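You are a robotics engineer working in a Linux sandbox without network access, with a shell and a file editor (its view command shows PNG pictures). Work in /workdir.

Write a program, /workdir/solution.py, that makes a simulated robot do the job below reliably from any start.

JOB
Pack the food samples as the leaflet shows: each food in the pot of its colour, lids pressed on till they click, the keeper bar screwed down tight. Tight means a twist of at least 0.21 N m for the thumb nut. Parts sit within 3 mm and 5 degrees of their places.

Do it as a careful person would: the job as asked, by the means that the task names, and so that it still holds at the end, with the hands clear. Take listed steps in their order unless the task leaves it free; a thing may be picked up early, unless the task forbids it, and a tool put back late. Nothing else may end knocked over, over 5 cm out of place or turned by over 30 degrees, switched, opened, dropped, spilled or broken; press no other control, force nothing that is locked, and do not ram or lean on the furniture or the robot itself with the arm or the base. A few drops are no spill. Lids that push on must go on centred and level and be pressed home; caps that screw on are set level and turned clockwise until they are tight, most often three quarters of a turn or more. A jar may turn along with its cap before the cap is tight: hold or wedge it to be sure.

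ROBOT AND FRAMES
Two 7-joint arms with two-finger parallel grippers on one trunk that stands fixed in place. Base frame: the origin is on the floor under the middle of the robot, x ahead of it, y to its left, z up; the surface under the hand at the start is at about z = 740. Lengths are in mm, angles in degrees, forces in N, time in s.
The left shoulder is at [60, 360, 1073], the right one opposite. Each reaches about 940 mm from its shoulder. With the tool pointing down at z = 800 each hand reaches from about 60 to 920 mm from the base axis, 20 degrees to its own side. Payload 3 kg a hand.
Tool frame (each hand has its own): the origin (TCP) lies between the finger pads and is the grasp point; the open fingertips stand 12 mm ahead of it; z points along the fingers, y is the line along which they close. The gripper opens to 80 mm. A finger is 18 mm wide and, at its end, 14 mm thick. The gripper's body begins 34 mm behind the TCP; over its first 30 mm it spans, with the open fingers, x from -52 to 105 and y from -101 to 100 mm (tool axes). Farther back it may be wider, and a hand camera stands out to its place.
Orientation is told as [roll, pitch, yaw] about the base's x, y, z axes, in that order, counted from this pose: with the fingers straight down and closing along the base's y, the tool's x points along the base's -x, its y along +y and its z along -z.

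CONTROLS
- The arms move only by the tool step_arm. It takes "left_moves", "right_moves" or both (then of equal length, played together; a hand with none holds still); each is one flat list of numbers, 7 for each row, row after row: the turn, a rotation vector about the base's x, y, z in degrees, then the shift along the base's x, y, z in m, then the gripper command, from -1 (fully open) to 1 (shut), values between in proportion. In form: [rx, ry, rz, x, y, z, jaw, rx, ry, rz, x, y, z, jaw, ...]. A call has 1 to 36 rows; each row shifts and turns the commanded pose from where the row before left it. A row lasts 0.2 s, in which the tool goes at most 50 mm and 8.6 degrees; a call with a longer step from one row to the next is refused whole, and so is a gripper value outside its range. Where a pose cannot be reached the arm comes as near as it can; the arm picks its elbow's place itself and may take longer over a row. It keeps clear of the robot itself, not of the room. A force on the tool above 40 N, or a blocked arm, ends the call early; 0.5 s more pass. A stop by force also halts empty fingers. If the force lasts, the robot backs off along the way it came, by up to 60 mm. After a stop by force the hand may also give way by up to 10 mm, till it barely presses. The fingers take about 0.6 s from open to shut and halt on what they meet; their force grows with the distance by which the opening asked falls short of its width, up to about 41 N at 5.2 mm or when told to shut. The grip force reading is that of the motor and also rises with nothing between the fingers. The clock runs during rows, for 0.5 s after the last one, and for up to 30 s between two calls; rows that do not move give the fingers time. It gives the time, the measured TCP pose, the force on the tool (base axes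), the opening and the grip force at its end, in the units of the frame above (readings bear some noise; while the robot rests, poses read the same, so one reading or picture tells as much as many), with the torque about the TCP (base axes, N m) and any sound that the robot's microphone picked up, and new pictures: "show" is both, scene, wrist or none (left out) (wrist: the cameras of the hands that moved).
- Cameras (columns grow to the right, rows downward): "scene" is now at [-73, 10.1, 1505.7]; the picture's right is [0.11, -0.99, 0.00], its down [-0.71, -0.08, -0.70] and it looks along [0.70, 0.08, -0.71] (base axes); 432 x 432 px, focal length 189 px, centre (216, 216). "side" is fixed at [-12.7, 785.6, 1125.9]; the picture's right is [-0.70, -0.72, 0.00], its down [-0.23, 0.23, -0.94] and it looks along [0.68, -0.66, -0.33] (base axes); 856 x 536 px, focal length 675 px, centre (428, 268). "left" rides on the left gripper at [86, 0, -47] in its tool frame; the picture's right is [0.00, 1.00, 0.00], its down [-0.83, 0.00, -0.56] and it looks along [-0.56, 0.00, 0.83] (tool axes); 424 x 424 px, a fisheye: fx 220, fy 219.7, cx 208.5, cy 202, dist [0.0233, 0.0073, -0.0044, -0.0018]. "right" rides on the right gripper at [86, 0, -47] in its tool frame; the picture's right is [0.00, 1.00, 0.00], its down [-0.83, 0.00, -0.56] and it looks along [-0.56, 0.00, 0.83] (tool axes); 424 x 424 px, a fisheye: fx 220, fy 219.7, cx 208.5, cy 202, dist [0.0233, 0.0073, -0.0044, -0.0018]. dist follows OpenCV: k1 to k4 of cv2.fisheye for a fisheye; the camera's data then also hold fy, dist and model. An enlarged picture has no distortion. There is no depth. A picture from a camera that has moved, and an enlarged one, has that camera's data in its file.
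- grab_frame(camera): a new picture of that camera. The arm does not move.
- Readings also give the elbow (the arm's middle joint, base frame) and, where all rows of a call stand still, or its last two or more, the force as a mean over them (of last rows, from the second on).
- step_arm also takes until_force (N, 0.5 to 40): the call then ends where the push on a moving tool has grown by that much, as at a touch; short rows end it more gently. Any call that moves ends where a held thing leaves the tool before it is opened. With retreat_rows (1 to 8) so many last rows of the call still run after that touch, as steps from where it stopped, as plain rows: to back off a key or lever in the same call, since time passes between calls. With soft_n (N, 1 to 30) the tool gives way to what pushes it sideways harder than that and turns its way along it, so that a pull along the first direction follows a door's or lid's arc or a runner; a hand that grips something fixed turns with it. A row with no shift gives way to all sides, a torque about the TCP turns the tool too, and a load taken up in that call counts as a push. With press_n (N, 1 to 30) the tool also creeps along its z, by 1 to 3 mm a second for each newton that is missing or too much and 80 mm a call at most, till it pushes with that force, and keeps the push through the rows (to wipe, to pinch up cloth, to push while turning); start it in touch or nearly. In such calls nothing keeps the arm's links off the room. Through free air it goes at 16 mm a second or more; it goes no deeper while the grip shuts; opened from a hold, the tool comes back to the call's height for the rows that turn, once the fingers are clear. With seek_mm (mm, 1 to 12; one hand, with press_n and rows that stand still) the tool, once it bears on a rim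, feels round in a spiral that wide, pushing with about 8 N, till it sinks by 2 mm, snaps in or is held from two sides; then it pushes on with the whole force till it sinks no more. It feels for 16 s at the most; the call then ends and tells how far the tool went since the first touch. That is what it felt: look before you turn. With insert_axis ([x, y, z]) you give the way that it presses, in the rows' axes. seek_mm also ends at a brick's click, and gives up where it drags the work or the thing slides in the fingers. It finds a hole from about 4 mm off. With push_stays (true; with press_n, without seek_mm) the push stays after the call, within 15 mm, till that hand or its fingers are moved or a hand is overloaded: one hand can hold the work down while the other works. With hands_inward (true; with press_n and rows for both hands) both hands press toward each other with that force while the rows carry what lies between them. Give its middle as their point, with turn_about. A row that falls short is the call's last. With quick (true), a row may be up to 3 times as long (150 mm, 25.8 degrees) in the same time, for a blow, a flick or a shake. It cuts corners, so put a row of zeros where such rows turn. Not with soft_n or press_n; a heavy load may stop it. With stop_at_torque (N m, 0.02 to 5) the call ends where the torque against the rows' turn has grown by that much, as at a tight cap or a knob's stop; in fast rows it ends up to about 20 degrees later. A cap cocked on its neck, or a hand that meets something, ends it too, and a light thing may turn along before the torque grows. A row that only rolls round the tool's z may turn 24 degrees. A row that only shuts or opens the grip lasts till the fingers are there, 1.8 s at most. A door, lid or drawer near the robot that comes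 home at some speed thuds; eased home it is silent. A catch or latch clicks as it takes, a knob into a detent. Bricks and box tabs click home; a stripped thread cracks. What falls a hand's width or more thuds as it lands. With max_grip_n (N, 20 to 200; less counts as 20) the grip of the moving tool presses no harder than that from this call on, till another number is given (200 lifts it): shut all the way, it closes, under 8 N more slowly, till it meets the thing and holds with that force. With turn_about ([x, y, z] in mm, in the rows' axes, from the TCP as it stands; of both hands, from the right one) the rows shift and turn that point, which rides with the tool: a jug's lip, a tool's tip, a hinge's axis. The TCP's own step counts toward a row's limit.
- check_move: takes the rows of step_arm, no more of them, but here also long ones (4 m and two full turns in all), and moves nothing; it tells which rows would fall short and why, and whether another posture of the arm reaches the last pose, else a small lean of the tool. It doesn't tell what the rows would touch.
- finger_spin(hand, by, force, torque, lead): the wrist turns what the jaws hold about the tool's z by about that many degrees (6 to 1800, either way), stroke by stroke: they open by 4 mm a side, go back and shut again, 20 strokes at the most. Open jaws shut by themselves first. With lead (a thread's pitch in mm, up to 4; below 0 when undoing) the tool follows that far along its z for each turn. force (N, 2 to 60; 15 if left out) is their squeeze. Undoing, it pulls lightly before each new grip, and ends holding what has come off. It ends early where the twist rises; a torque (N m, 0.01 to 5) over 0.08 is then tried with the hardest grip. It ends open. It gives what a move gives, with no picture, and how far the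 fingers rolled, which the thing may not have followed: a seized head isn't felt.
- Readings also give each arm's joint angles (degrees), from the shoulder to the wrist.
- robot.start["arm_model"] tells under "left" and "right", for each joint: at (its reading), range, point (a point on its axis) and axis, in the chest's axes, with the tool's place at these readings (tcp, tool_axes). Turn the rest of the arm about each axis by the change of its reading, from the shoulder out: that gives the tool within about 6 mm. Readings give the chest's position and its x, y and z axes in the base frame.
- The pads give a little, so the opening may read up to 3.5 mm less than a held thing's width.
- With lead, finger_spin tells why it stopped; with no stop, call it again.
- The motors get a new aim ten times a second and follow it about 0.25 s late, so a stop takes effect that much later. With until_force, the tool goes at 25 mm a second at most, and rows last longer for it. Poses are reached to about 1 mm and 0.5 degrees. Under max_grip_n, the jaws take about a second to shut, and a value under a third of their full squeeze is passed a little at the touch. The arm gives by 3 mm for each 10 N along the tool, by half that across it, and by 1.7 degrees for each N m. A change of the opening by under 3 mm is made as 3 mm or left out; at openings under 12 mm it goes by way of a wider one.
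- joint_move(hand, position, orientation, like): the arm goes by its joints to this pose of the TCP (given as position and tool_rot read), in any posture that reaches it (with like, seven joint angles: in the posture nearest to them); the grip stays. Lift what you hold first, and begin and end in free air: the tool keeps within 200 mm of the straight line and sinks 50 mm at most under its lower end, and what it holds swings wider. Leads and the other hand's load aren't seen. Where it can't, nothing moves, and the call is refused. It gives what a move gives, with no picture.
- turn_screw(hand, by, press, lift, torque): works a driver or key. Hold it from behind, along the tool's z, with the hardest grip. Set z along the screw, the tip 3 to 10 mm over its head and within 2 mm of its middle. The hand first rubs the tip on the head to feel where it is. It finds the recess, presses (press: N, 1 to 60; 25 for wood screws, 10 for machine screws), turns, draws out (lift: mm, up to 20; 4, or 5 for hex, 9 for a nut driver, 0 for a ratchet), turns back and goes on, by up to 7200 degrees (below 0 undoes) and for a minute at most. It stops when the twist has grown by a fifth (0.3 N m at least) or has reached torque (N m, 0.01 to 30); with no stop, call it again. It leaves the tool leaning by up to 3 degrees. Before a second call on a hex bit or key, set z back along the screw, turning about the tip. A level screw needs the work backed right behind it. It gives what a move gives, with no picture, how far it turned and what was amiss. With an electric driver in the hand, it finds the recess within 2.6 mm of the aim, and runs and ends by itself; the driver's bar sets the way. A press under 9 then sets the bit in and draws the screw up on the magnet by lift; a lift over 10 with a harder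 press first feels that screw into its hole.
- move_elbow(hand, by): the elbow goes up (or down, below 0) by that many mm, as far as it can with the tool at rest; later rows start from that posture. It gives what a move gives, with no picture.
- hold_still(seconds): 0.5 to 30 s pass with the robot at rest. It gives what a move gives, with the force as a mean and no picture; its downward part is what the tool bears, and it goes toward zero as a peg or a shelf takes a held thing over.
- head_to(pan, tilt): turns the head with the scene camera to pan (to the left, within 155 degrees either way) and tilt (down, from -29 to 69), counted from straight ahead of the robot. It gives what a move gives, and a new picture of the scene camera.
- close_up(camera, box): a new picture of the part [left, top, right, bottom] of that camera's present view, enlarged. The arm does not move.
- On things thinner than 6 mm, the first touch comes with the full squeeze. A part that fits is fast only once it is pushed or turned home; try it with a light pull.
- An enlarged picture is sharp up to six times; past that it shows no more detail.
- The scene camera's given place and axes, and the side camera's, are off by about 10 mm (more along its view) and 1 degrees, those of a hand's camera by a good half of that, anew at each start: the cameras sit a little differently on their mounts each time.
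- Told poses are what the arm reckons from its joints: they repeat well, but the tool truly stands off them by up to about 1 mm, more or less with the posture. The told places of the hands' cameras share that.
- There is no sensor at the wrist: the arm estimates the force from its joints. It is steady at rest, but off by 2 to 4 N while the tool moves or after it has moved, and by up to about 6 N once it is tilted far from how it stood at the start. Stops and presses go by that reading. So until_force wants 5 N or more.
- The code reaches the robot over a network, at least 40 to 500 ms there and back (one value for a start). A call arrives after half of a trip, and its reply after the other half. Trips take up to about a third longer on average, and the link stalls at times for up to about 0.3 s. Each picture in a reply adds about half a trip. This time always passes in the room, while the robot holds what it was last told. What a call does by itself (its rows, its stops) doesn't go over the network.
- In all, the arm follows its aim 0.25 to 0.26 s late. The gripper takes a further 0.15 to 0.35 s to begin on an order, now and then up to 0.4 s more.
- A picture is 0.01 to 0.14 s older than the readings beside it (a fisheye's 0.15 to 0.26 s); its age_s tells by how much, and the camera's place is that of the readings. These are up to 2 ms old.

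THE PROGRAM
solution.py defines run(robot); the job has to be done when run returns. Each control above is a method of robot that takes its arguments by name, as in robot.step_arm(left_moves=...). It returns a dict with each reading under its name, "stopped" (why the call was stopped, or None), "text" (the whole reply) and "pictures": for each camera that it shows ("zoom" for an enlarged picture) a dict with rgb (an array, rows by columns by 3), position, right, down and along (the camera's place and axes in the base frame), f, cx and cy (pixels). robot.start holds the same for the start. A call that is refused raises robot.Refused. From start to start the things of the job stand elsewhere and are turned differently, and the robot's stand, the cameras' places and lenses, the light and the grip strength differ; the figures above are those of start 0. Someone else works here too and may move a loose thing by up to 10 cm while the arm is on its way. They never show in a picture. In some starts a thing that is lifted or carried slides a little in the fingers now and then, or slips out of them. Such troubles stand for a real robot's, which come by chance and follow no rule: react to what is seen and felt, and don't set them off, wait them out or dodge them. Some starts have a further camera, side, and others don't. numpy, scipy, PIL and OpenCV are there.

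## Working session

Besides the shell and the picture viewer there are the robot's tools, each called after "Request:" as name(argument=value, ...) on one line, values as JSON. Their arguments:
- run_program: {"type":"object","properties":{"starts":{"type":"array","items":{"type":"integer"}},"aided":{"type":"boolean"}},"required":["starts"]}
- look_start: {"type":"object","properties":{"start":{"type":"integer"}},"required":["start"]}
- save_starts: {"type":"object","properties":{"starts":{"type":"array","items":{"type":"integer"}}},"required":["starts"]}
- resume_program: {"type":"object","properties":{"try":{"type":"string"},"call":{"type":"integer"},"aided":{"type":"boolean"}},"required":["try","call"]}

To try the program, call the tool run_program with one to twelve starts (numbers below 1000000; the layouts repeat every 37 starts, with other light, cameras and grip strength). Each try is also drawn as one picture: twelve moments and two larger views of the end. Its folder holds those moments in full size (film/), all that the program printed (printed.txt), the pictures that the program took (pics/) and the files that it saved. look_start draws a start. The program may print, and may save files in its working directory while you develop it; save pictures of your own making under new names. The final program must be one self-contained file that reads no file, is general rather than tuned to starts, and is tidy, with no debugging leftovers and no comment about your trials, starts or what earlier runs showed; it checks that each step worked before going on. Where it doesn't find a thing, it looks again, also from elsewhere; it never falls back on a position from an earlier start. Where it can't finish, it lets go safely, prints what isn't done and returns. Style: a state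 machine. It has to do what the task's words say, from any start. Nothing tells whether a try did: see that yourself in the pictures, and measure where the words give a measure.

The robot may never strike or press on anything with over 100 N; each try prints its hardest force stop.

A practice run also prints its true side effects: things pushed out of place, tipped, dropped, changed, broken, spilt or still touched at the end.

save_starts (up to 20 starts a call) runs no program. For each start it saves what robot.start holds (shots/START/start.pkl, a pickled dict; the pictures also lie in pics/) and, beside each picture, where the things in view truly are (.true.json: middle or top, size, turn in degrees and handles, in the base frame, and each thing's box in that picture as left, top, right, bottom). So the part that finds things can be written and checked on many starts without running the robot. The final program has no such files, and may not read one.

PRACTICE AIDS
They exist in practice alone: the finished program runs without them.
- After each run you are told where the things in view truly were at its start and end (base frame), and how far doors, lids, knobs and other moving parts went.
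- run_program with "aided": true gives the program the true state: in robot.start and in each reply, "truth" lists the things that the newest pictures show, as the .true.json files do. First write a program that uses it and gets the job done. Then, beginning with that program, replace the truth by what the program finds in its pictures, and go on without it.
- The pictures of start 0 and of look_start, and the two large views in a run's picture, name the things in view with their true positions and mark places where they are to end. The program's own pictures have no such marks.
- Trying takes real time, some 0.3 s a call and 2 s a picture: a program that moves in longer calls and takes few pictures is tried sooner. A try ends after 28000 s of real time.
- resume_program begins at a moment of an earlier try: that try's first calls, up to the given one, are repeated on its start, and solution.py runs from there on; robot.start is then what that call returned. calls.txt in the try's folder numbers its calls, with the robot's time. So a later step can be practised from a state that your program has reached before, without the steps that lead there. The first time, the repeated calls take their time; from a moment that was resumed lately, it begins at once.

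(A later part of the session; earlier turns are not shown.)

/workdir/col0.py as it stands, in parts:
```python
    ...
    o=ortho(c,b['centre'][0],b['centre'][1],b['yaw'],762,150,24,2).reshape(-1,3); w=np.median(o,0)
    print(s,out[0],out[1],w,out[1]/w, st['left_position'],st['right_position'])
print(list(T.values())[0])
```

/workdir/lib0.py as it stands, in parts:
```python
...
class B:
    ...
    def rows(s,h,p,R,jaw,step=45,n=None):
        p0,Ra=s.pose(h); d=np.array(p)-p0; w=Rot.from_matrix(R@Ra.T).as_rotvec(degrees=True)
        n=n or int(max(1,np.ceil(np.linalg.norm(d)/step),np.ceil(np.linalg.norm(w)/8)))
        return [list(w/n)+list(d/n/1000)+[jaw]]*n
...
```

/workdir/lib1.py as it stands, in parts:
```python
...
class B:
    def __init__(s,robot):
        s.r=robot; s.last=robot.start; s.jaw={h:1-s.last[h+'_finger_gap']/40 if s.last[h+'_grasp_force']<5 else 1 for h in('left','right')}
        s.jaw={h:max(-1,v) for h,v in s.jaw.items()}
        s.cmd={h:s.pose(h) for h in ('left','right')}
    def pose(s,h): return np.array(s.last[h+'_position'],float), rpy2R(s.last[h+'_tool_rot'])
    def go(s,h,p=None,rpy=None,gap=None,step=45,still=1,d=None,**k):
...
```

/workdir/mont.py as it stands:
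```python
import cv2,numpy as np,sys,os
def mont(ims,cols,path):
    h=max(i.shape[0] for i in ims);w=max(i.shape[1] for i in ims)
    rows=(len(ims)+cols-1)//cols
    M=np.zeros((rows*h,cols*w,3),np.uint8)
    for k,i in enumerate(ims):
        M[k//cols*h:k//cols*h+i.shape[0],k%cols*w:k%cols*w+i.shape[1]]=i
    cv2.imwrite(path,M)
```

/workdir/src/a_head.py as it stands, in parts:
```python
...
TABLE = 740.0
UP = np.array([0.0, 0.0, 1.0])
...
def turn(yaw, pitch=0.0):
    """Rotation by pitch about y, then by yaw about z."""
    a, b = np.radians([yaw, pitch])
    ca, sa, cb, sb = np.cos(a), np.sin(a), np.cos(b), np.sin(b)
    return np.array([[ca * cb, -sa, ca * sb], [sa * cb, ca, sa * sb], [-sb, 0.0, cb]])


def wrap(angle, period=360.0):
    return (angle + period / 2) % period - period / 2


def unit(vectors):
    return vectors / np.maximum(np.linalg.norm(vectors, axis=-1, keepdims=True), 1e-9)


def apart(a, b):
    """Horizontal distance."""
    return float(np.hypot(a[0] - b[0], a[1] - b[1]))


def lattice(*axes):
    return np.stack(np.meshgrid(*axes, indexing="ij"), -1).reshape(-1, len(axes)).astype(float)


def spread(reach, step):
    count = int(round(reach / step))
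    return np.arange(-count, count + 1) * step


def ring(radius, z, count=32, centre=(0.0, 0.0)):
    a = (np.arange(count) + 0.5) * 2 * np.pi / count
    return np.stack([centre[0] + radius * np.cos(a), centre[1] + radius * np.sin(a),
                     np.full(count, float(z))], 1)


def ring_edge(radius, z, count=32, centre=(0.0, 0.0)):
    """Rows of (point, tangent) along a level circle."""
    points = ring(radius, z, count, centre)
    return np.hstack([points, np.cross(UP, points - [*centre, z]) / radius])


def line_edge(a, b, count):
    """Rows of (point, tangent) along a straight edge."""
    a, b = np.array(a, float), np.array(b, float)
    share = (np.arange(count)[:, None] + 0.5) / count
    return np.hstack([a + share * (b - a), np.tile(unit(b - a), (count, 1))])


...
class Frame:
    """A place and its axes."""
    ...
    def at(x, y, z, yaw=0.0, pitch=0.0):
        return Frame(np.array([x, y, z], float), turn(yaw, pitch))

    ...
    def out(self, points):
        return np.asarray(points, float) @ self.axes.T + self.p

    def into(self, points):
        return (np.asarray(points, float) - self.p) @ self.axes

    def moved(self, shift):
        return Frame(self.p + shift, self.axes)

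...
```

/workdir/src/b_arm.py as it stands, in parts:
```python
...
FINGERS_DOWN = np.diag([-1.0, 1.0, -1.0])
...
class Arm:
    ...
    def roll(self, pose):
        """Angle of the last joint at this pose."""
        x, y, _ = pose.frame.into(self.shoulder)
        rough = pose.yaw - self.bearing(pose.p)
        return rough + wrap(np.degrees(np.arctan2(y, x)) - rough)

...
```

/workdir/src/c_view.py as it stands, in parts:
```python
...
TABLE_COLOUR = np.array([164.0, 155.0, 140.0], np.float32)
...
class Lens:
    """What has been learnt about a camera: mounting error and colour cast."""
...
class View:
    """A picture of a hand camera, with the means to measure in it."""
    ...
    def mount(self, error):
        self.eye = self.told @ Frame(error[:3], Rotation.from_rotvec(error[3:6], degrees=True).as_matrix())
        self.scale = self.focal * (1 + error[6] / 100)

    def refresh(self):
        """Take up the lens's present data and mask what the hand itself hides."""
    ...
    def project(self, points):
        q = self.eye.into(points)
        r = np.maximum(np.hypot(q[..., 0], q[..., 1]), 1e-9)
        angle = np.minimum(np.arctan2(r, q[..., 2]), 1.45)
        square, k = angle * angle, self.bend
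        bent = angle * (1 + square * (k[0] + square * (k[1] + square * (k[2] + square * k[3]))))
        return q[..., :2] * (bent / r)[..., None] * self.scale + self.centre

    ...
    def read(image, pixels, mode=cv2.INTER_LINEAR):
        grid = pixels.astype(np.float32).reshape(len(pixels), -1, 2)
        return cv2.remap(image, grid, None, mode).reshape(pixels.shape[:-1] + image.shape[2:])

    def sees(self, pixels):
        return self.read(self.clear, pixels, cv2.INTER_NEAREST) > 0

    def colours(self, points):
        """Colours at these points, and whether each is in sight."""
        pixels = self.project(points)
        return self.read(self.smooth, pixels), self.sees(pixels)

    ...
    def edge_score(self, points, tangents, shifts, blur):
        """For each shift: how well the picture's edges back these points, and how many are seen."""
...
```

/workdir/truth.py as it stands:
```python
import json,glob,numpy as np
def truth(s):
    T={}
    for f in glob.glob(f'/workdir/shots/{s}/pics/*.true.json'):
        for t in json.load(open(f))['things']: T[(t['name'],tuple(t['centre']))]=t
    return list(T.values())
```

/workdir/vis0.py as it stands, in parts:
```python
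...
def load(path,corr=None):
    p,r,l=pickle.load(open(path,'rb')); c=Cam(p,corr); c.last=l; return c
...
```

View /workdir/v.png

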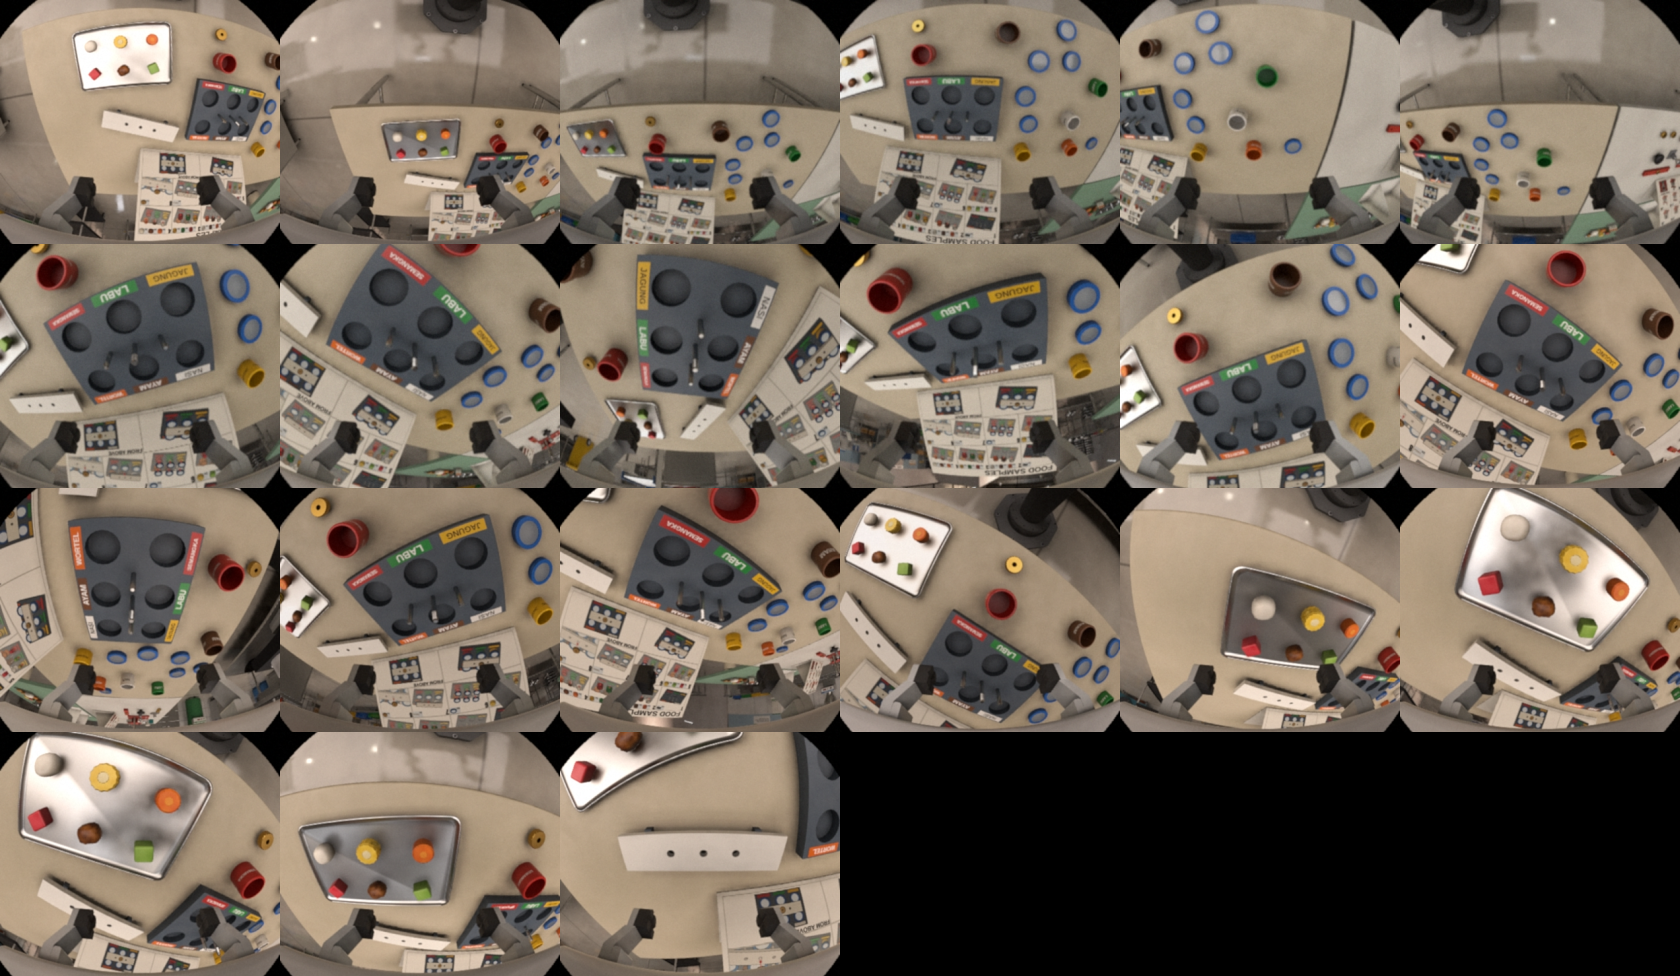

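Request:
run_program(starts=[3,5,8,12,20,24,25,34], aided=true)

```text
start 3: the program crashed; ended at 111 s after 61 calls; force stops 0; side effects: none; picture: runs/012_start3/film.png
truly, at the start (base frame, mm): sample carrier middle [703.0, 127.0, 782.0], turned -85.0 degrees; white sample pot middle [895.0, 534.0, 762.0], turned -75.0 degrees; rice ball middle [571.0, -280.0, 756.0], turned -77.0 degrees; brown sample pot middle [607.0, 519.0, 762.0], turned 85.0 degrees; chicken bite middle [642.0, -209.0, 755.0], turned -63.0 degrees; orange sample pot middle [757.0, 573.0, 762.0], turned 118.0 degrees; carrot round middle [573.0, -136.0, 755.0], turned -91.0 degrees; yellow sample pot middle [732.0, 352.0, 762.0], turned -87.0 degrees; small corn round middle [572.0, -208.0, 754.0], turned -84.0 degrees; green sample pot middle [940.0, 428.0, 762.0], turned 139.0 degrees; chayote cube middle [643.0, -137.0, 755.0], turned -70.0 degrees; red sample pot middle [743.0, 436.0, 762.0], turned 39.0 degrees; watermelon cube middle [641.0, -281.0, 755.0], turned -56.0 degrees; keeper bar middle [827.0, -145.0, 757.0], turned -81.0 degrees; pot lid middle [524.0, 599.0, 747.0], turned -149.0 degrees; pot lid middle [503.0, 433.0, 747.0], turned -161.0 degrees
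truly, at the end (base frame, mm): sample carrier middle [703.0, 127.0, 782.0], turned -85.0 degrees; white sample pot middle [895.0, 534.0, 762.0], turned -75.0 degrees; rice ball middle [571.0, -280.0, 756.0], turned -77.0 degrees; brown sample pot middle [607.0, 519.0, 762.0], turned 85.0 degrees; chicken bite middle [642.0, -209.0, 755.0], turned -63.0 degrees; orange sample pot middle [757.0, 573.0, 762.0], turned 118.0 degrees; carrot round middle [573.0, -136.0, 755.0], turned -91.0 degrees; yellow sample pot middle [732.0, 352.0, 762.0], turned -87.0 degrees; small corn round middle [572.0, -208.0, 754.0], turned -84.0 degrees; green sample pot middle [940.0, 428.0, 762.0], turned 139.0 degrees; chayote cube middle [643.0, -137.0, 755.0], turned -70.0 degrees; red sample pot middle [743.0, 436.0, 762.0], turned 39.0 degrees; watermelon cube middle [641.0, -281.0, 755.0], turned -56.0 degrees; keeper bar middle [827.0, -145.0, 757.0], turned -81.0 degrees; pot lid middle [524.0, 599.0, 747.0], turned -149.0 degrees; pot lid middle [503.0, 433.0, 747.0], turned -161.0 degrees
Traceback (most recent call last):
  File "solution.py", line 382, in run
    a.go(a.pose.at_height(1020)); a.go(a.rest)
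    ~~~~^^^^^^^^^^^^^^^^^^^^^^^^
  File "solution.py", line 229, in go
    raise Trouble(f"the {self.side} arm stopped: {stop}")
<run_path>.Trouble: the right arm stopped: out of reach

start 5: the program ran to its end; ended at 121 s after 62 calls; force stops 0; side effects: none; picture: runs/012_start5/film.png
truly, at the start (base frame, mm): sample carrier middle [733.0, 21.0, 782.0], turned 0.0 degrees; white sample pot middle [728.0, 260.0, 762.0], turned -21.0 degrees; rice ball middle [536.0, -298.0, 756.0], turned -86.0 degrees; brown sample pot middle [814.0, 390.0, 762.0], turned -160.0 degrees; chicken bite middle [617.0, -239.0, 755.0], turned -72.0 degrees; orange sample pot middle [759.0, 559.0, 762.0], turned -67.0 degrees; carrot round middle [562.0, -156.0, 755.0], turned -100.0 degrees; yellow sample pot middle [827.0, 238.0, 762.0], turned -169.0 degrees; small corn round middle [549.0, -227.0, 754.0], turned -93.0 degrees; green sample pot middle [866.0, 506.0, 762.0], turned 30.0 degrees; chayote cube middle [630.0, -169.0, 755.0], turned -79.0 degrees; red sample pot middle [641.0, 264.0, 762.0], turned -88.0 degrees; watermelon cube middle [604.0, -310.0, 755.0], turned -65.0 degrees; keeper bar middle [771.0, -221.0, 757.0], turned -108.0 degrees; pot lid middle [660.0, 348.0, 747.0], turned -22.0 degrees; pot lid middle [511.0, 417.0, 747.0], turned -79.0 degrees
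truly, at the end (base frame, mm): sample carrier middle [733.0, 21.0, 782.0], turned 0.0 degrees; white sample pot middle [728.0, 260.0, 762.0], turned -21.0 degrees; rice ball middle [536.0, -298.0, 756.0], turned -86.0 degrees; brown sample pot middle [814.0, 390.0, 762.0], turned -160.0 degrees; chicken bite middle [617.0, -239.0, 755.0], turned -72.0 degrees; orange sample pot middle [759.0, 559.0, 762.0], turned -67.0 degrees; carrot round middle [562.0, -156.0, 755.0], turned -100.0 degrees; yellow sample pot middle [827.0, 238.0, 762.0], turned -169.0 degrees; small corn round middle [549.0, -227.0, 754.0], turned -93.0 degrees; green sample pot middle [866.0, 506.0, 762.0], turned 30.0 degrees; chayote cube middle [630.0, -169.0, 755.0], turned -79.0 degrees; red sample pot middle [641.0, 264.0, 762.0], turned -88.0 degrees; watermelon cube middle [604.0, -310.0, 755.0], turned -65.0 degrees; keeper bar middle [771.0, -221.0, 757.0], turned -108.0 degrees; pot lid middle [660.0, 348.0, 747.0], turned -22.0 degrees; pot lid middle [511.0, 417.0, 747.0], turned -79.0 degrees

start 8: the program ran to its end; ended at 118 s after 62 calls; force stops 0; side effects: none; picture: runs/012_start8/film.png
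truly, at the start (base frame, mm): sample carrier middle [663.0, -7.0, 782.0], turned -92.0 degrees; white sample pot middle [798.0, 380.0, 762.0], turned -176.0 degrees; rice ball middle [582.0, -359.0, 756.0], turned -72.0 degrees; brown sample pot middle [532.0, 185.0, 762.0], turned -6.0 degrees; chicken bite middle [647.0, -282.0, 755.0], turned -58.0 degrees; orange sample pot middle [711.0, 197.0, 762.0], turned 159.0 degrees; carrot round middle [573.0, -215.0, 755.0], turned -86.0 degrees; yellow sample pot middle [512.0, 26.0, 762.0], turned -64.0 degrees; small corn round middle [578.0, -287.0, 754.0], turned -79.0 degrees; green sample pot middle [840.0, 294.0, 762.0], turned -5.0 degrees; chayote cube middle [643.0, -210.0, 755.0], turned -65.0 degrees; red sample pot middle [724.0, 285.0, 762.0], turned -137.0 degrees; watermelon cube middle [652.0, -354.0, 755.0], turned -51.0 degrees; keeper bar middle [837.0, -264.0, 757.0], turned -84.0 degrees; pot lid middle [534.0, 309.0, 747.0], turned -35.0 degrees; pot lid middle [557.0, 459.0, 747.0], turned 73.0 degrees
truly, at the end (base frame, mm): sample carrier middle [663.0, -7.0, 782.0], turned -92.0 degrees; white sample pot middle [798.0, 380.0, 762.0], turned -176.0 degrees; rice ball middle [582.0, -359.0, 756.0], turned -72.0 degrees; brown sample pot middle [532.0, 185.0, 762.0], turned -6.0 degrees; chicken bite middle [647.0, -282.0, 755.0], turned -58.0 degrees; orange sample pot middle [711.0, 197.0, 762.0], turned 159.0 degrees; carrot round middle [573.0, -215.0, 755.0], turned -86.0 degrees; yellow sample pot middle [512.0, 26.0, 762.0], turned -64.0 degrees; small corn round middle [578.0, -287.0, 754.0], turned -79.0 degrees; green sample pot middle [840.0, 294.0, 762.0], turned -5.0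 degrees; chayote cube middle [643.0, -210.0, 755.0], turned -65.0 degrees; red sample pot middle [724.0, 285.0, 762.0], turned -137.0 degrees; watermelon cube middle [652.0, -354.0, 755.0], turned -51.0 degrees; keeper bar middle [837.0, -264.0, 757.0], turned -84.0 degrees; pot lid middle [534.0, 309.0, 747.0], turned -35.0 degrees; pot lid middle [557.0, 459.0, 747.0], turned 73.0 degrees

start 12: the program ran to its end; ended at 119 s after 62 calls; force stops 0; side effects: none; picture: runs/012_start12/film.png
truly, at the start (base frame, mm): sample carrier middle [682.0, 58.0, 782.0], turned -89.0 degrees; white sample pot middle [815.0, 307.0, 762.0], turned 96.0 degrees; rice ball middle [518.0, -289.0, 756.0], turned -80.0 degrees; brown sample pot middle [729.0, 260.0, 762.0], turned 162.0 degrees; chicken bite middle [593.0, -222.0, 755.0], turned -66.0 degrees; orange sample pot middle [937.0, 364.0, 762.0], turned -88.0 degrees; carrot round middle [528.0, -146.0, 755.0], turned -94.0 degrees; yellow sample pot middle [830.0, 165.0, 762.0], turned 70.0 degrees; small corn round middle [523.0, -217.0, 754.0], turned -87.0 degrees; green sample pot middle [623.0, 431.0, 762.0], turned -53.0 degrees; chayote cube middle [598.0, -151.0, 755.0], turned -73.0 degrees; red sample pot middle [728.0, 361.0, 762.0], turned 92.0 degrees; watermelon cube middle [588.0, -294.0, 755.0], turned -59.0 degrees; keeper bar middle [748.0, -221.0, 757.0], turned -74.0 degrees; pot lid middle [519.0, 317.0, 747.0], turned 34.0 degrees; pot lid middle [772.0, 479.0, 747.0], turned -140.0 degrees
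truly, at the end (base frame, mm): sample carrier middle [682.0, 58.0, 782.0], turned -89.0 degrees; white sample pot middle [815.0, 307.0, 762.0], turned 96.0 degrees; rice ball middle [518.0, -289.0, 756.0], turned -80.0 degrees; brown sample pot middle [729.0, 260.0, 762.0], turned 162.0 degrees; chicken bite middle [593.0, -222.0, 755.0], turned -66.0 degrees; orange sample pot middle [937.0, 364.0, 762.0], turned -88.0 degrees; carrot round middle [528.0, -146.0, 755.0], turned -94.0 degrees; yellow sample pot middle [830.0, 165.0, 762.0], turned 70.0 degrees; small corn round middle [523.0, -217.0, 754.0], turned -87.0 degrees; green sample pot middle [623.0, 431.0, 762.0], turned -53.0 degrees; chayote cube middle [598.0, -151.0, 755.0], turned -73.0 degrees; red sample pot middle [728.0, 361.0, 762.0], turned 92.0 degrees; watermelon cube middle [588.0, -294.0, 755.0], turned -59.0 degrees; keeper bar middle [748.0, -221.0, 757.0], turned -74.0 degrees; pot lid middle [519.0, 317.0, 747.0], turned 34.0 degrees; pot lid middle [772.0, 479.0, 747.0], turned -140.0 degrees

start 20: the program ran to its end; ended at 103 s after 62 calls; force stops 0; side effects: none; picture: runs/012_start20/film.png
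truly, at the start (base frame, mm): sample carrier middle [637.0, 175.0, 782.0], turned -99.0 degrees; white sample pot middle [601.0, 461.0, 762.0], turned -78.0 degrees; rice ball middle [429.0, -192.0, 756.0], turned -80.0 degrees; brown sample pot middle [644.0, 585.0, 762.0], turned 67.0 degrees; chicken bite middle [504.0, -125.0, 755.0], turned -66.0 degrees; orange sample pot middle [840.0, 444.0, 762.0], turned -127.0 degrees; carrot round middle [439.0, -48.0, 755.0], turned -94.0 degrees; yellow sample pot middle [868.0, 604.0, 762.0], turned 44.0 degrees; small corn round middle [434.0, -120.0, 754.0], turned -87.0 degrees; green sample pot middle [437.0, 686.0, 762.0], turned -90.0 degrees; chayote cube middle [509.0, -53.0, 755.0], turned -73.0 degrees; red sample pot middle [437.0, 469.0, 762.0], turned 173.0 degrees; watermelon cube middle [499.0, -197.0, 755.0], turned -59.0 degrees; keeper bar middle [611.0, -97.0, 757.0], turned -94.0 degrees; pot lid middle [452.0, 212.0, 747.0], turned 73.0 degrees; pot lid middle [694.0, 382.0, 747.0], turned -73.0 degrees
truly, at the end (base frame, mm): sample carrier middle [637.0, 175.0, 782.0], turned -99.0 degrees; white sample pot middle [601.0, 461.0, 762.0], turned -78.0 degrees; rice ball middle [429.0, -192.0, 756.0], turned -80.0 degrees; brown sample pot middle [644.0, 585.0, 762.0], turned 67.0 degrees; chicken bite middle [504.0, -125.0, 755.0], turned -66.0 degrees; orange sample pot middle [840.0, 444.0, 762.0], turned -127.0 degrees; carrot round middle [439.0, -48.0, 755.0], turned -94.0 degrees; yellow sample pot middle [868.0, 604.0, 762.0], turned 44.0 degrees; small corn round middle [434.0, -120.0, 754.0], turned -87.0 degrees; green sample pot middle [437.0, 686.0, 762.0], turned -90.0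 degrees; chayote cube middle [509.0, -53.0, 755.0], turned -73.0 degrees; red sample pot middle [437.0, 469.0, 762.0], turned 173.0 degrees; watermelon cube middle [499.0, -197.0, 755.0], turned -59.0 degrees; keeper bar middle [611.0, -97.0, 757.0], turned -94.0 degrees; pot lid middle [452.0, 212.0, 747.0], turned 73.0 degrees; pot lid middle [694.0, 382.0, 747.0], turned -73.0 degrees

start 24: the program ran to its end; ended at 104 s after 58 calls; force stops 0; side effects: none; picture: runs/012_start24/film.png
truly, at the start (base frame, mm): sample carrier middle [755.0, 85.0, 782.0], turned -94.0 degrees; white sample pot middle [760.0, 312.0, 762.0], turned 55.0 degrees; rice ball middle [621.0, -327.0, 756.0], turned -74.0 degrees; brown sample pot middle [845.0, 327.0, 762.0], turned 26.0 degrees; chicken bite middle [688.0, -252.0, 755.0], turned -60.0 degrees; orange sample pot middle [918.0, 519.0, 762.0], turned 139.0 degrees; carrot round middle [616.0, -183.0, 755.0], turned -88.0 degrees; yellow sample pot middle [580.0, 448.0, 762.0], turned 134.0 degrees; small corn round middle [619.0, -255.0, 754.0], turned -81.0 degrees; green sample pot middle [801.0, 548.0, 762.0], turned 148.0 degrees; chayote cube middle [686.0, -180.0, 755.0], turned -67.0 degrees; red sample pot middle [720.0, 459.0, 762.0], turned 110.0 degrees; watermelon cube middle [691.0, -324.0, 755.0], turned -53.0 degrees; keeper bar middle [905.0, -200.0, 757.0], turned -89.0 degrees; pot lid middle [582.0, 545.0, 747.0], turned -60.0 degrees; pot lid middle [557.0, 291.0, 747.0], turned 87.0 degrees
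truly, at the end (base frame, mm): sample carrier middle [755.0, 85.0, 782.0], turned -94.0 degrees; white sample pot middle [760.0, 312.0, 762.0], turned 55.0 degrees; rice ball middle [621.0, -327.0, 756.0], turned -74.0 degrees; brown sample pot middle [845.0, 327.0, 762.0], turned 26.0 degrees; chicken bite middle [688.0, -252.0, 755.0], turned -60.0 degrees; orange sample pot middle [918.0, 519.0, 762.0], turned 139.0 degrees; carrot round middle [616.0, -183.0, 755.0], turned -88.0 degrees; yellow sample pot middle [580.0, 448.0, 762.0], turned 134.0 degrees; small corn round middle [619.0, -255.0, 754.0], turned -81.0 degrees; green sample pot middle [801.0, 548.0, 762.0], turned 148.0 degrees; chayote cube middle [686.0, -180.0, 755.0], turned -67.0 degrees; red sample pot middle [720.0, 459.0, 762.0], turned 110.0 degrees; watermelon cube middle [691.0, -324.0, 755.0], turned -53.0 degrees; keeper bar middle [905.0, -200.0, 757.0], turned -89.0 degrees; pot lid middle [582.0, 545.0, 747.0], turned -60.0 degrees; pot lid middle [557.0, 291.0, 747.0], turned 87.0 degrees

start 25: the program ran to its end; ended at 122 s after 62 calls; force stops 0; side effects: none; picture: runs/012_start25/film.png
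truly, at the start (base frame, mm): sample carrier middle [606.0, -5.0, 782.0], turned 174.0 degrees; white sample pot middle [895.0, 475.0, 762.0], turned 95.0 degrees; rice ball middle [577.0, -349.0, 756.0], turned -73.0 degrees; brown sample pot middle [653.0, 531.0, 762.0], turned -17.0 degrees; chicken bite middle [643.0, -273.0, 755.0], turned -59.0 degrees; orange sample pot middle [723.0, 334.0, 762.0], turned -100.0 degrees; carrot round middle [570.0, -205.0, 755.0], turned -87.0 degrees; yellow sample pot middle [762.0, 502.0, 762.0], turned 126.0 degrees; small corn round middle [573.0, -277.0, 754.0], turned -80.0 degrees; green sample pot middle [815.0, 179.0, 762.0], turned -89.0 degrees; chayote cube middle [640.0, -201.0, 755.0], turned -66.0 degrees; red sample pot middle [594.0, 408.0, 762.0], turned 46.0 degrees; watermelon cube middle [647.0, -345.0, 755.0], turned -52.0 degrees; keeper bar middle [810.0, -281.0, 757.0], turned -83.0 degrees; pot lid middle [513.0, 213.0, 747.0], turned -124.0 degrees; pot lid middle [754.0, 415.0, 747.0], turned -3.0 degrees
truly, at the end (base frame, mm): sample carrier middle [606.0, -5.0, 782.0], turned 174.0 degrees; white sample pot middle [895.0, 475.0, 762.0], turned 95.0 degrees; rice ball middle [577.0, -349.0, 756.0], turned -73.0 degrees; brown sample pot middle [653.0, 531.0, 762.0], turned -17.0 degrees; chicken bite middle [643.0, -273.0, 755.0], turned -59.0 degrees; orange sample pot middle [723.0, 334.0, 762.0], turned -100.0 degrees; carrot round middle [570.0, -205.0, 755.0], turned -87.0 degrees; yellow sample pot middle [762.0, 502.0, 762.0], turned 126.0 degrees; small corn round middle [573.0, -277.0, 754.0], turned -80.0 degrees; green sample pot middle [815.0, 179.0, 762.0], turned -89.0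 degrees; chayote cube middle [640.0, -201.0, 755.0], turned -66.0 degrees; red sample pot middle [594.0, 408.0, 762.0], turned 46.0 degrees; watermelon cube middle [647.0, -345.0, 755.0], turned -52.0 degrees; keeper bar middle [810.0, -281.0, 757.0], turned -83.0 degrees; pot lid middle [513.0, 213.0, 747.0], turned -124.0 degrees; pot lid middle [754.0, 415.0, 747.0], turned -3.0 degrees

start 34: the program ran to its end; ended at 108 s after 62 calls; force stops 0; side effects: none; picture: runs/012_start34/film.png
truly, at the start (base frame, mm): sample carrier middle [665.0, 167.0, 782.0], turned 75.0 degrees; white sample pot middle [707.0, 539.0, 762.0], turned -70.0 degrees; rice ball middle [504.0, -221.0, 756.0], turned -88.0 degrees; brown sample pot middle [843.0, 432.0, 762.0], turned -44.0 degrees; chicken bite middle [588.0, -165.0, 755.0], turned -74.0 degrees; orange sample pot middle [847.0, 629.0, 762.0], turned -176.0 degrees; carrot round middle [534.0, -80.0, 755.0], turned -102.0 degrees; yellow sample pot middle [691.0, 401.0, 762.0], turned 61.0 degrees; small corn round middle [519.0, -150.0, 754.0], turned -95.0 degrees; green sample pot middle [464.0, 557.0, 762.0], turned -25.0 degrees; chayote cube middle [603.0, -94.0, 755.0], turned -81.0 degrees; red sample pot middle [599.0, 682.0, 762.0], turned 154.0 degrees; watermelon cube middle [573.0, -235.0, 755.0], turned -67.0 degrees; keeper bar middle [755.0, -133.0, 757.0], turned -76.0 degrees; pot lid middle [461.0, 465.0, 747.0], turned -29.0 degrees; pot lid middle [489.0, 249.0, 747.0], turned -76.0 degrees
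truly, at the end (base frame, mm): sample carrier middle [665.0, 167.0, 782.0], turned 75.0 degrees; white sample pot middle [707.0, 539.0, 762.0], turned -70.0 degrees; rice ball middle [504.0, -221.0, 756.0], turned -88.0 degrees; brown sample pot middle [843.0, 432.0, 762.0], turned -44.0 degrees; chicken bite middle [588.0, -165.0, 755.0], turned -74.0 degrees; orange sample pot middle [847.0, 629.0, 762.0], turned -176.0 degrees; carrot round middle [534.0, -80.0, 755.0], turned -102.0 degrees; yellow sample pot middle [691.0, 401.0, 762.0], turned 61.0 degrees; small corn round middle [519.0, -150.0, 754.0], turned -95.0 degrees; green sample pot middle [464.0, 557.0, 762.0], turned -25.0 degrees; chayote cube middle [603.0, -94.0, 755.0], turned -81.0 degrees; red sample pot middle [599.0, 682.0, 762.0], turned 154.0 degrees; watermelon cube middle [573.0, -235.0, 755.0], turned -67.0 degrees; keeper bar middle [755.0, -133.0, 757.0], turned -76.0 degrees; pot lid middle [461.0, 465.0, 747.0], turned -29.0 degrees; pot lid middle [489.0, 249.0, 747.0], turned -76.0 degrees
```

```bash
cd /workdir && cat > src/d_shapes.py <<'E'

# ---------------------------------------------------------------- the parts

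NO_EDGES = np.zeros((0, 6))
CARRIER_TOP, WELL_FLOOR, POT_FLOOR, POT_RIM = 24.0, 7.0, 11.0, 52.0      # above the table
LID_SEAT, BAR_SEAT, PIN_TOP, STUD_TOP = 43.0, 56.0, 71.0, 84.0
TRAY_FLOOR, BAR_RESTS = 4.0, 12.0
WELLS = {"orange": (82, 46), "brown": (0, 46), "white": (-82, 46),
         "red": (82, -46), "green": (0, -46), "yellow": (-82, -46)}


def lathe(*profile):
    return np.vstack([ring(radius, z, 48) for radius, z in profile])


def lump(length, width, height, power):
    """A rounded box: power 2 is an ellipsoid, higher powers have sharper corners."""
    around, up = np.radians(lattice(np.arange(0, 360, 7.5), np.arange(-82.5, 83, 15))).T
    rays = np.stack([np.cos(up) * np.cos(around), np.cos(up) * np.sin(around), np.sin(up)], 1)
    points = rays / np.linalg.norm(rays, power, axis=1, keepdims=True)
    return (points + UP) * [length / 2, width / 2, height / 2]


def slab(length, width, height):
    return lattice([-length / 2, length / 2], [-width / 2, width / 2], [0, height])


@dataclass(frozen=True, eq=False)
class Shape:
    """The look of a part; its origin lies under its middle."""
    hull: np.ndarray            # points whose convex hull is its silhouette
    marks: np.ndarray           # edges on its top face
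    skin: np.ndarray            # points at which its colour shows
    period: float = 0.0         # turn after which it looks the same; 0 if it is round

    @property
    def size(self):
        return np.ptp(self.hull, axis=0)

    def edges(self, eye, count=56):
        """Its edges as seen from eye, all in its own frame."""
        if not len(self.hull):
            return self.marks
        rays = self.hull - eye
        shadow = rays[:, :2] * (eye[2] / np.maximum(-rays[:, 2:], 1.0))
        loop = self.hull[cv2.convexHull(shadow.astype(np.float32), returnPoints=False).ravel()]
        legs = np.roll(loop, -1, 0) - loop
        lengths = np.linalg.norm(np.cross(legs, unit(loop - eye)), axis=1)
        run = (np.arange(count) + 0.5) / count * lengths.sum()
        leg = np.searchsorted(np.cumsum(lengths), run)
        share = 1 - (np.cumsum(lengths)[leg] - run) / lengths[leg]
        silhouette = np.hstack([loop[leg] + share[:, None] * legs[leg], unit(legs[leg])])
        return np.vstack([silhouette, self.marks])


def carrier_marks():
    z = CARRIER_TOP
    marks = [line_edge((x, -90, z), (x, 90, z), 20) for x in (-125, 125)]
    for x, y in WELLS.values():
        side = np.sign(y)
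        marks += [ring_edge(25.8, z, 28, (x, y)),
                  line_edge((x - 32, side * 75.5, z), (x + 32, side * 75.5, z), 12)]
        marks += [line_edge((end, side * 78, z), (end, side * 91, z), 4) for end in (x - 33.2, x + 33.2)]
    return np.vstack(marks)


def food_shape(hull, period=0.0):
    return Shape(hull, NO_EDGES, ring(0.36 * np.ptp(hull[:, 1]), 0.75 * hull[:, 2].max(), 16), period)


CARRIER = Shape(np.zeros((0, 3)), carrier_marks(), np.zeros((0, 3)), 360)
POT = Shape(lathe((24.9, 1), (24.9, 43.2)), ring_edge(21.5, 45, 40), ring(23.1, 45, 24))
LID = Shape(lathe((28.6, 0.8), (28.6, 12.2)), ring_edge(21, 12.2, 40), ring(24.8, 13, 24))
NUT = Shape(lathe((15, 4), (15, 15.5)), ring_edge(4, 16, 14), ring(9.5, 16, 16))
BAR = Shape(slab(220, 54, 10), np.vstack([ring_edge(4.75, 10, 14, (x, 0)) for x in (-41, 0, 41)]),
            lattice(np.arange(-90, 91, 30), [-15, 15], [10]), 180)
FOODS = {"orange": ("carrot", food_shape(lathe((13.5, 0.5), (13.5, 21.5)))),
         "brown": ("chicken", food_shape(lump(30, 25, 23, 2.6), 180)),
         "white": ("rice", food_shape(lump(29.5, 29.5, 25, 2.4))),
         "red": ("watermelon", food_shape(lump(24, 24, 23, 12), 90)),
         "green": ("chayote", food_shape(lump(23.5, 23.5, 22, 12), 90)),
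         "yellow": ("corn", food_shape(lathe((14.8, 1), (14.8, 20))))}


# ---------------------------------------------------------------- measuring

Fit = namedtuple("Fit", "frame support count")      # support: share of the seen edge points that agree


def edges_of(view, shape, frame):
    local = shape.edges(frame.into(view.eye.p))
    return local[:, :3], frame.out(local[:, :3]), local[:, 3:] @ frame.axes.T


def nudged(frame, change):
    return frame @ Frame(change[:3], Rotation.from_rotvec(change[3:6], degrees=True).as_matrix())


def search(view, shape, guess, reach, turns=(0.0,), depths=(0.0,), blur=1.0):
    """The frame near the guess at which the shape's edges are best backed by the picture."""
    step = 1.2 * blur * np.linalg.norm(guess.p - view.eye.p) / view.focal[0]
    shifts = lattice(spread(reach, step), spread(reach, step), depths)
    shifts = shifts[np.hypot(shifts[:, 0], shifts[:, 1]) < reach + step] @ guess.axes.T
    best, found = -1.0, guess
    for angle in turns:
        frame = Frame(guess.p, guess.axes @ turn(angle))
        _, points, tangents = edges_of(view, shape, frame)
        score, seen = view.edge_score(points, tangents, shifts, blur)
        score = score / (seen + 0.3 * len(points))
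        if score.max() > best:
            best, found = score.max(), frame.moved(shifts[score.argmax()])
    return found


def refine(view, shape, guess, slack, reaches=(2.5, 1.5, 1.5), agree=0.8):
    """Fit the shape's edges to a fraction of a pixel.

    slack: how far it may be off in its own x, y, z, roll, pitch and yaw; 0 keeps that one fixed.
    """
    slack = np.array(slack, float)
    basis, state = np.diag(slack)[slack > 0], np.zeros((slack > 0).sum())
    for reach in reaches:
        local, points, tangents = edges_of(view, shape, nudged(guess, state @ basis))
        found, normals, contrast = view.edges(points, tangents, reach)
        clear = contrast > 5

        def misses(values):
            pixels = view.project(nudged(guess, values @ basis).out(local[clear]))
            return np.concatenate([((pixels - found[clear]) * normals[clear]).sum(1), 0.3 * values])

        result = least_squares(misses, state, loss="cauchy", f_scale=reach / 4, max_nfev=25)
        state = result.x
    count = int((contrast > 0).sum())
    agreeing = (np.abs(result.fun[:clear.sum()]) < agree).sum()
    return Fit(nudged(guess, state @ basis), agreeing / max(count, 0.3 * len(local)), count)


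def calibrate(lens, views, fits):
    """Solve the camera's mounting error from views of the carrier, each with its own fit of it.

    Returns the carrier's frame and the median miss in pixels.
    """
    def carrier(values):
        return Frame.at(values[0], values[1], TABLE, values[2])

    state = np.array([*fits[0].p[:2], fits[0].yaw, *lens.error])
    doubt = np.array([15, 15, 15, 0.7, 0.7, 0.7, 0.4])
    for reach in (2.0, 2.0, 1.5):
        seen = []
        for view, frame in zip(views, fits):
            local, points, tangents = edges_of(view, CARRIER, frame)
            found, normals, contrast = view.edges(points, tangents, reach)
            seen.append([rows[contrast > 8] for rows in (local, found, normals)])

        def misses(values):
            parts = []
            for view, (local, found, normals) in zip(views, seen):
                view.mount(values[3:])
                parts.append(((view.project(carrier(values).out(local)) - found) * normals).sum(1))
            return np.concatenate(parts + [0.6 * values[3:] / doubt])

        for scale in (4.0, 0.4):
            state = least_squares(misses, state, loss="cauchy", f_scale=scale).x
        miss = float(np.median(np.abs(misses(state))))
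        fits = [carrier(state)] * len(views)
    lens.error = state[3:]
    return carrier(state), miss

E
cat > off.py <<'E'
import pickle,glob,sys,time,importlib,os
import numpy as np, cv2
from truth import truth
from mont import mont
np.set_printoptions(suppress=True,linewidth=200,precision=2)
src=''.join(open(f).read() for f in sorted(glob.glob('/workdir/src/*.py')))
open('/workdir/main.py','w').write(src)
from main import *
STARTS=[1,5,8,12,20,24,25,34]
def mkview(pic,r,side,lens):
    ax=Rotation.from_euler('xyz',r[side+'_tool_rot'],degrees=True).as_matrix()@FINGERS_DOWN
    return View(pic,lens,Frame(np.array(r[side+'_position'],float),ax),r[side+'_finger_gap'])
def data(s,cal=False):
    D=pickle.load(open(glob.glob(f'runs/01[12]_start{s}/data.pkl')[0],'rb')); L={'left':Lens(),'right':Lens()}
    if cal: L=pickle.load(open(f'cal{s}.pkl','rb'))
    return [(t,h,mkview(p,r,h,L[h])) for t,h,p,r in D],L,{t['name']:t for t in truth(s)}
def show(v,shape,frame,size=200,text=''):
    _,P,_=edges_of(v,shape,frame); uv=v.project(P); m=uv.mean(0); h=max(np.ptp(uv,axis=0).max()*.7,16); s=size/(2*h)
    im=cv2.warpAffine(np.clip(v.rgb,0,255).astype(np.uint8)[...,::-1],np.array([[s,0,size/2-s*m[0]],[0,s,size/2-s*m[1]]]),(size,size),flags=cv2.INTER_CUBIC)
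    for p,ok in zip((uv-m)*s+size/2,v.sees(uv)): cv2.circle(im,tuple(int(round(x*8)) for x in p),7,(255,0,255) if ok else (255,255,0),-1,shift=3)
    cv2.putText(im,text,(2,12),0,.42,(255,255,255),1); return im
E
cat > t1.py <<'E'
from off import *
for s in STARTS:
    V,L,T=data(s); c=T['sample carrier']
    for h in L:
        t0=time.time()
        px=[]
        for t,hh,v in V:
            if hh==h and t=='survey':
                col,ok=v.colours(lattice(np.arange(450,850,10),np.arange(-400,600,10),[740])); px.append(col[ok])
        px=np.vstack(px); L[h].gain=TABLE_COLOUR/np.median(px,0)
        vs=[v for t,hh,v in V if hh==h and t=='calib']; g=Frame.at(c['centre'][0]+8,c['centre'][1]-6,740,c['yaw']+1.5)
        fits=[]
        for v in vs:
            v.refresh()
            f=search(v,CARRIER,g,32,(-3,0,3),spread(18,6),2.0); f=refine(v,CARRIER,f,[10,10,10,1,1,3],(4,2.5,1.5,1.5)); fits.append(f)
        car,miss=calibrate(L[h],vs,[f.frame for f in fits])
        off=[refine(v,CARRIER,car,[5,5,0,0,0,3]) for v in vs]
        print(s,h[0],np.array([f.support for f in fits]),car.p[:2],round(car.yaw,2),c['centre'][:2],round(miss,2),L[h].error,np.array([apart(o.frame.p,car.p) for o in off]),round(time.time()-t0,1))
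    pickle.dump(L,open(f'cal{s}.pkl','wb'))
E
python t1.py
```

```text
1 l [0.91 0.91 0.91 0.84 0.88] [771.15  68.45] -92.28 [771.0, 69.0] 0.23 [ 2.72  1.43  2.64 -0.02  0.53  0.3   0.02] [0.05 0.11 0.07 0.5  0.15] 1.7
1 r [0.9  0.93 0.91 0.88 0.85] [770.8   68.94] -92.3 [771.0, 69.0] 0.23 [-5.33 -0.04 -8.89  0.41 -0.42 -0.04  0.33] [0.29 0.16 0.16 0.21 0.21] 1.6
5 l [0.98 0.98 0.96 0.93 0.98] [733.07  20.8 ] 0.44 [733.0, 21.0] 0.13 [-0.92 -0.68 -5.3   0.   -0.17 -0.38  0.09] [0.06 0.07 0.04 0.06 0.07] 1.7
5 r [0.98 0.95 0.97 0.89 0.95] [733.09  21.37] 0.43 [733.0, 21.0] 0.15 [ 3.4  -2.48 -4.72  0.41 -0.19  0.4   0.06] [0.19 0.2  0.18 0.13 0.07] 1.6
8 l [0.98 0.96 0.95 0.88 0.98] [662.23  -7.85] -91.51 [663.0, -7.0] 0.14 [ 8.44 -2.9  -7.56 -0.09 -0.24 -0.18  0.27] [0.06 0.02 0.03 0.09 0.09] 1.5
8 r [0.97 0.97 0.95 0.91 0.98] [662.83  -7.38] -91.61 [663.0, -7.0] 0.16 [ 3.66 -9.33  3.14  0.14  0.17  0.51  0.15] [0.19 0.06 0.07 0.46 0.11] 1.6
12 l [0.98 0.98 0.97 0.9  0.98] [682.75  57.45] -88.95 [682.0, 58.0] 0.15 [ 0.2  -1.34  9.09  0.05  0.24  0.71  0.12] [0.05 0.06 0.11 0.54 0.16] 1.5
12 r [0.96 0.95 0.91 0.87 0.93] [682.1   57.69] -88.66 [682.0, 58.0] 0.18 [ 2.38 -1.31  1.25  0.17  0.16 -0.01  0.12] [0.07 0.07 0.06 0.17 0.24] 1.6
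20 l [0.93 0.94 0.92 0.85 0.95] [637.52 174.98] -98.67 [637.0, 175.0] 0.2 [ -5.65   0.55 -11.53  -0.06  -0.22   0.04  -0.17] [0.1  0.01 0.01 0.3  0.24] 1.6
20 r [0.94 0.93 0.9  0.87 0.91] [637.38 174.86] -98.99 [637.0, 175.0] 0.22 [-3.79  0.45 11.46 -0.28 -0.12  0.31  0.06] [0.13 0.1  0.11 0.22 0.19] 1.6
24 l [0.95 0.95 0.95 0.87 0.93] [755.29  85.43] -94.22 [755.0, 85.0] 0.15 [ 5.16  2.23 -8.48 -0.08 -0.25  0.29 -0.04] [0.14 0.1  0.15 0.06 0.03] 1.6
24 r [0.89 0.94 0.89 0.84 0.84] [755.05  85.5 ] -94.3 [755.0, 85.0] 0.23 [ 3.25 -6.64  2.49 -0.26  0.13  0.3   0.1 ] [0.08 0.03 0.03 0.26 0.23] 1.6
25 l [0.93 0.94 0.88 0.88 0.91] [605.95  -4.29] 173.42 [606.0, -5.0] 0.19 [-0.65 -2.1   6.28  0.06  0.25 -0.52 -0.97] [0.12 0.05 0.1  0.33 0.2 ] 1.5
25 r [0.93 0.9  0.95 0.88 0.93] [606.03  -3.7 ] 173.36 [606.0, -5.0] 0.2 [  2.7    0.46 -16.75   0.17   0.19  -0.09  -0.01] [0.03 0.12 0.06 0.36 0.06] 1.6
34 l [0.96 0.95 0.92 0.88 0.96] [665.17 166.98] 74.81 [665.0, 167.0] 0.17 [-3.85 -1.12  7.74 -0.13  0.47 -0.15 -0.17] [0.08 0.06 0.11 0.15 0.09] 1.5
34 r [0.95 0.94 0.93 0.88 0.84] [665.47 166.91] 74.97 [665.0, 167.0] 0.19 [ 1.62  2.85 -6.27  0.26  0.05 -0.44  0.16] [0.19 0.15 0.25 0.04 0.05] 1.4
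```

```bash
cd /workdir && cat > t2.py <<'E'
from off import *
import collections
S=collections.defaultdict(list); IM=[]
def hsv(c): return cv2.cvtColor(np.float32(c).reshape(-1,1,3),cv2.COLOR_RGB2HSV)[:,0]
FN={'carrot round':'orange','chicken bite':'brown','rice ball':'white','watermelon cube':'red','chayote cube':'green','small corn round':'yellow'}
for s in STARTS:
    V,L,T=data(s,True)
    for t,h,v in V:
        for n,tt in T.items():
            if n=='sample carrier': continue
            sh=POT if 'sample pot' in n else LID if 'lid' in n else BAR if 'bar' in n else FOODS[FN[n]][1]
            z=740+(12 if sh is BAR else 4 if n in FN else 0)
            g=Frame.at(*tt['centre'][:2],z,tt['yaw'])
            _,P,_=edges_of(v,sh,g); d=np.linalg.norm(g.p-v.eye.p)
            if v.sees(v.project(P)).mean()<.9 or d>520: continue
            f=refine(v,sh,search(v,sh,g,8),[5,5,0,0,0,8 if sh.period else 0])
            col,ok=v.colours(f.frame.out(sh.skin)); c=hsv(np.median(col[ok],0))[0]
            S[n].append([(c[0]+40)%360-40,c[1],c[2],f.support,apart(f.frame.p,g.p),abs(wrap(f.frame.yaw-g.yaw)),d])
            if n in FN and t==n and s in (1,8,24,34): IM.append(show(v,sh,f.frame,160,'%.2f %.1f'%(f.support,wrap(f.frame.yaw-g.yaw))))
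            if n=='small corn round' and t=='chicken bite' and s in (1,8,24,34): IM.append(show(v,sh,f.frame,160,'%.2f'%f.support))
for n,a in S.items():
    a=np.array(a); print(n[:14].ljust(14),len(a),*[np.percentile(a[:,k],[0,5,50,95,100]).round(2 if k in(1,3) else 0) for k in range(4)],np.percentile(a[:,4],[50,90,100]).round(1),np.percentile(a[:,5],[50,90]).round(1))
mont(IM,10,'v.png')
E
python t2.py
```

```text
rice ball      51 [  3.  23.  37.  92. 217.] [0.   0.01 0.04 0.07 0.08] [124. 157. 204. 221. 228.] [0.36 0.41 0.68 0.98 1.  ] [ 2.3  5.6 15.4] [0. 0.]
chicken bite   87 [19. 21. 24. 26. 26.] [0.37 0.49 0.56 0.66 0.67] [ 91.  96. 111. 127. 133.] [0.57 0.61 0.91 1.   1.  ] [0.9 1.7 3. ] [ 5.9 11. ]
carrot round   89 [20. 21. 23. 26. 29.] [0.49 0.54 0.68 0.78 0.79] [147. 163. 199. 222. 228.] [0.41 0.58 0.64 0.98 1.  ] [1.6 3.3 6. ] [0. 0.]
small corn rou 67 [44. 45. 48. 55. 64.] [0.27 0.36 0.56 0.67 0.68] [124. 157. 210. 236. 249.] [0.64 0.67 0.91 1.   1.  ] [1.  2.2 5.9] [0. 0.]
chayote cube   102 [81. 82. 84. 86. 87.] [0.33 0.36 0.44 0.53 0.54] [120. 137. 167. 188. 194.] [0.57 0.7  0.88 1.   1.  ] [1.  2.2 4.3] [2.4 6.4]
red sample pot 47 [-20. -15.   5.  11.  14.] [0.34 0.4  0.49 0.63 0.66] [114. 119. 142. 172. 182.] [0.61 0.66 0.84 0.99 0.99] [1.4 3.4 6. ] [0. 0.]
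watermelon cub 61 [-5. -5. -4. -2. -1.] [0.46 0.49 0.62 0.66 0.67] [115. 139. 186. 208. 224.] [0.66 0.73 0.88 1.   1.  ] [1.3 2.5 9. ] [2.8 7.8]
keeper bar     58 [-33. -25.  43. 213. 230.] [0.   0.   0.01 0.04 0.08] [183. 191. 217. 242. 250.] [0.56 0.68 0.95 1.   1.  ] [1.1 2.7 4.9] [0.3 0.5]
brown sample p 47 [-23.  13.  26.  31.  34.] [0.23 0.25 0.32 0.48 0.55] [ 77.  90. 105. 131. 137.] [0.59 0.65 0.9  0.98 0.99] [2.  3.7 5.2] [0. 0.]
white sample p 35 [12. 25. 38. 46. 49.] [0.02 0.03 0.06 0.08 0.13] [134. 147. 172. 200. 217.] [0.44 0.48 0.72 0.88 0.97] [1.2 2.8 5.1] [0. 0.]
yellow sample  52 [36. 38. 43. 46. 47.] [0.43 0.46 0.56 0.65 0.67] [145. 150. 169. 199. 203.] [0.49 0.68 0.88 0.96 0.99] [1.8 2.6 4.6] [0. 0.]
pot lid        43 [216. 216. 218. 220. 220.] [0.44 0.47 0.57 0.66 0.72] [132. 134. 151. 169. 184.] [0.62 0.75 1.   1.   1.  ] [1.1 1.9 3.3] [0. 0.]
orange sample  27 [17. 18. 21. 24. 24.] [0.44 0.45 0.59 0.71 0.72] [143. 144. 159. 174. 194.] [0.66 0.67 0.88 0.97 0.97] [ 1.8  3.9 10.1] [0. 0.]
green sample p 24 [ 83.  94. 112. 138. 147.] [0.2  0.23 0.35 0.45 0.49] [ 96.  99. 119. 131. 132.] [0.6  0.66 0.9  0.98 0.98] [2.9 4.5 5.7] [0. 0.]
```

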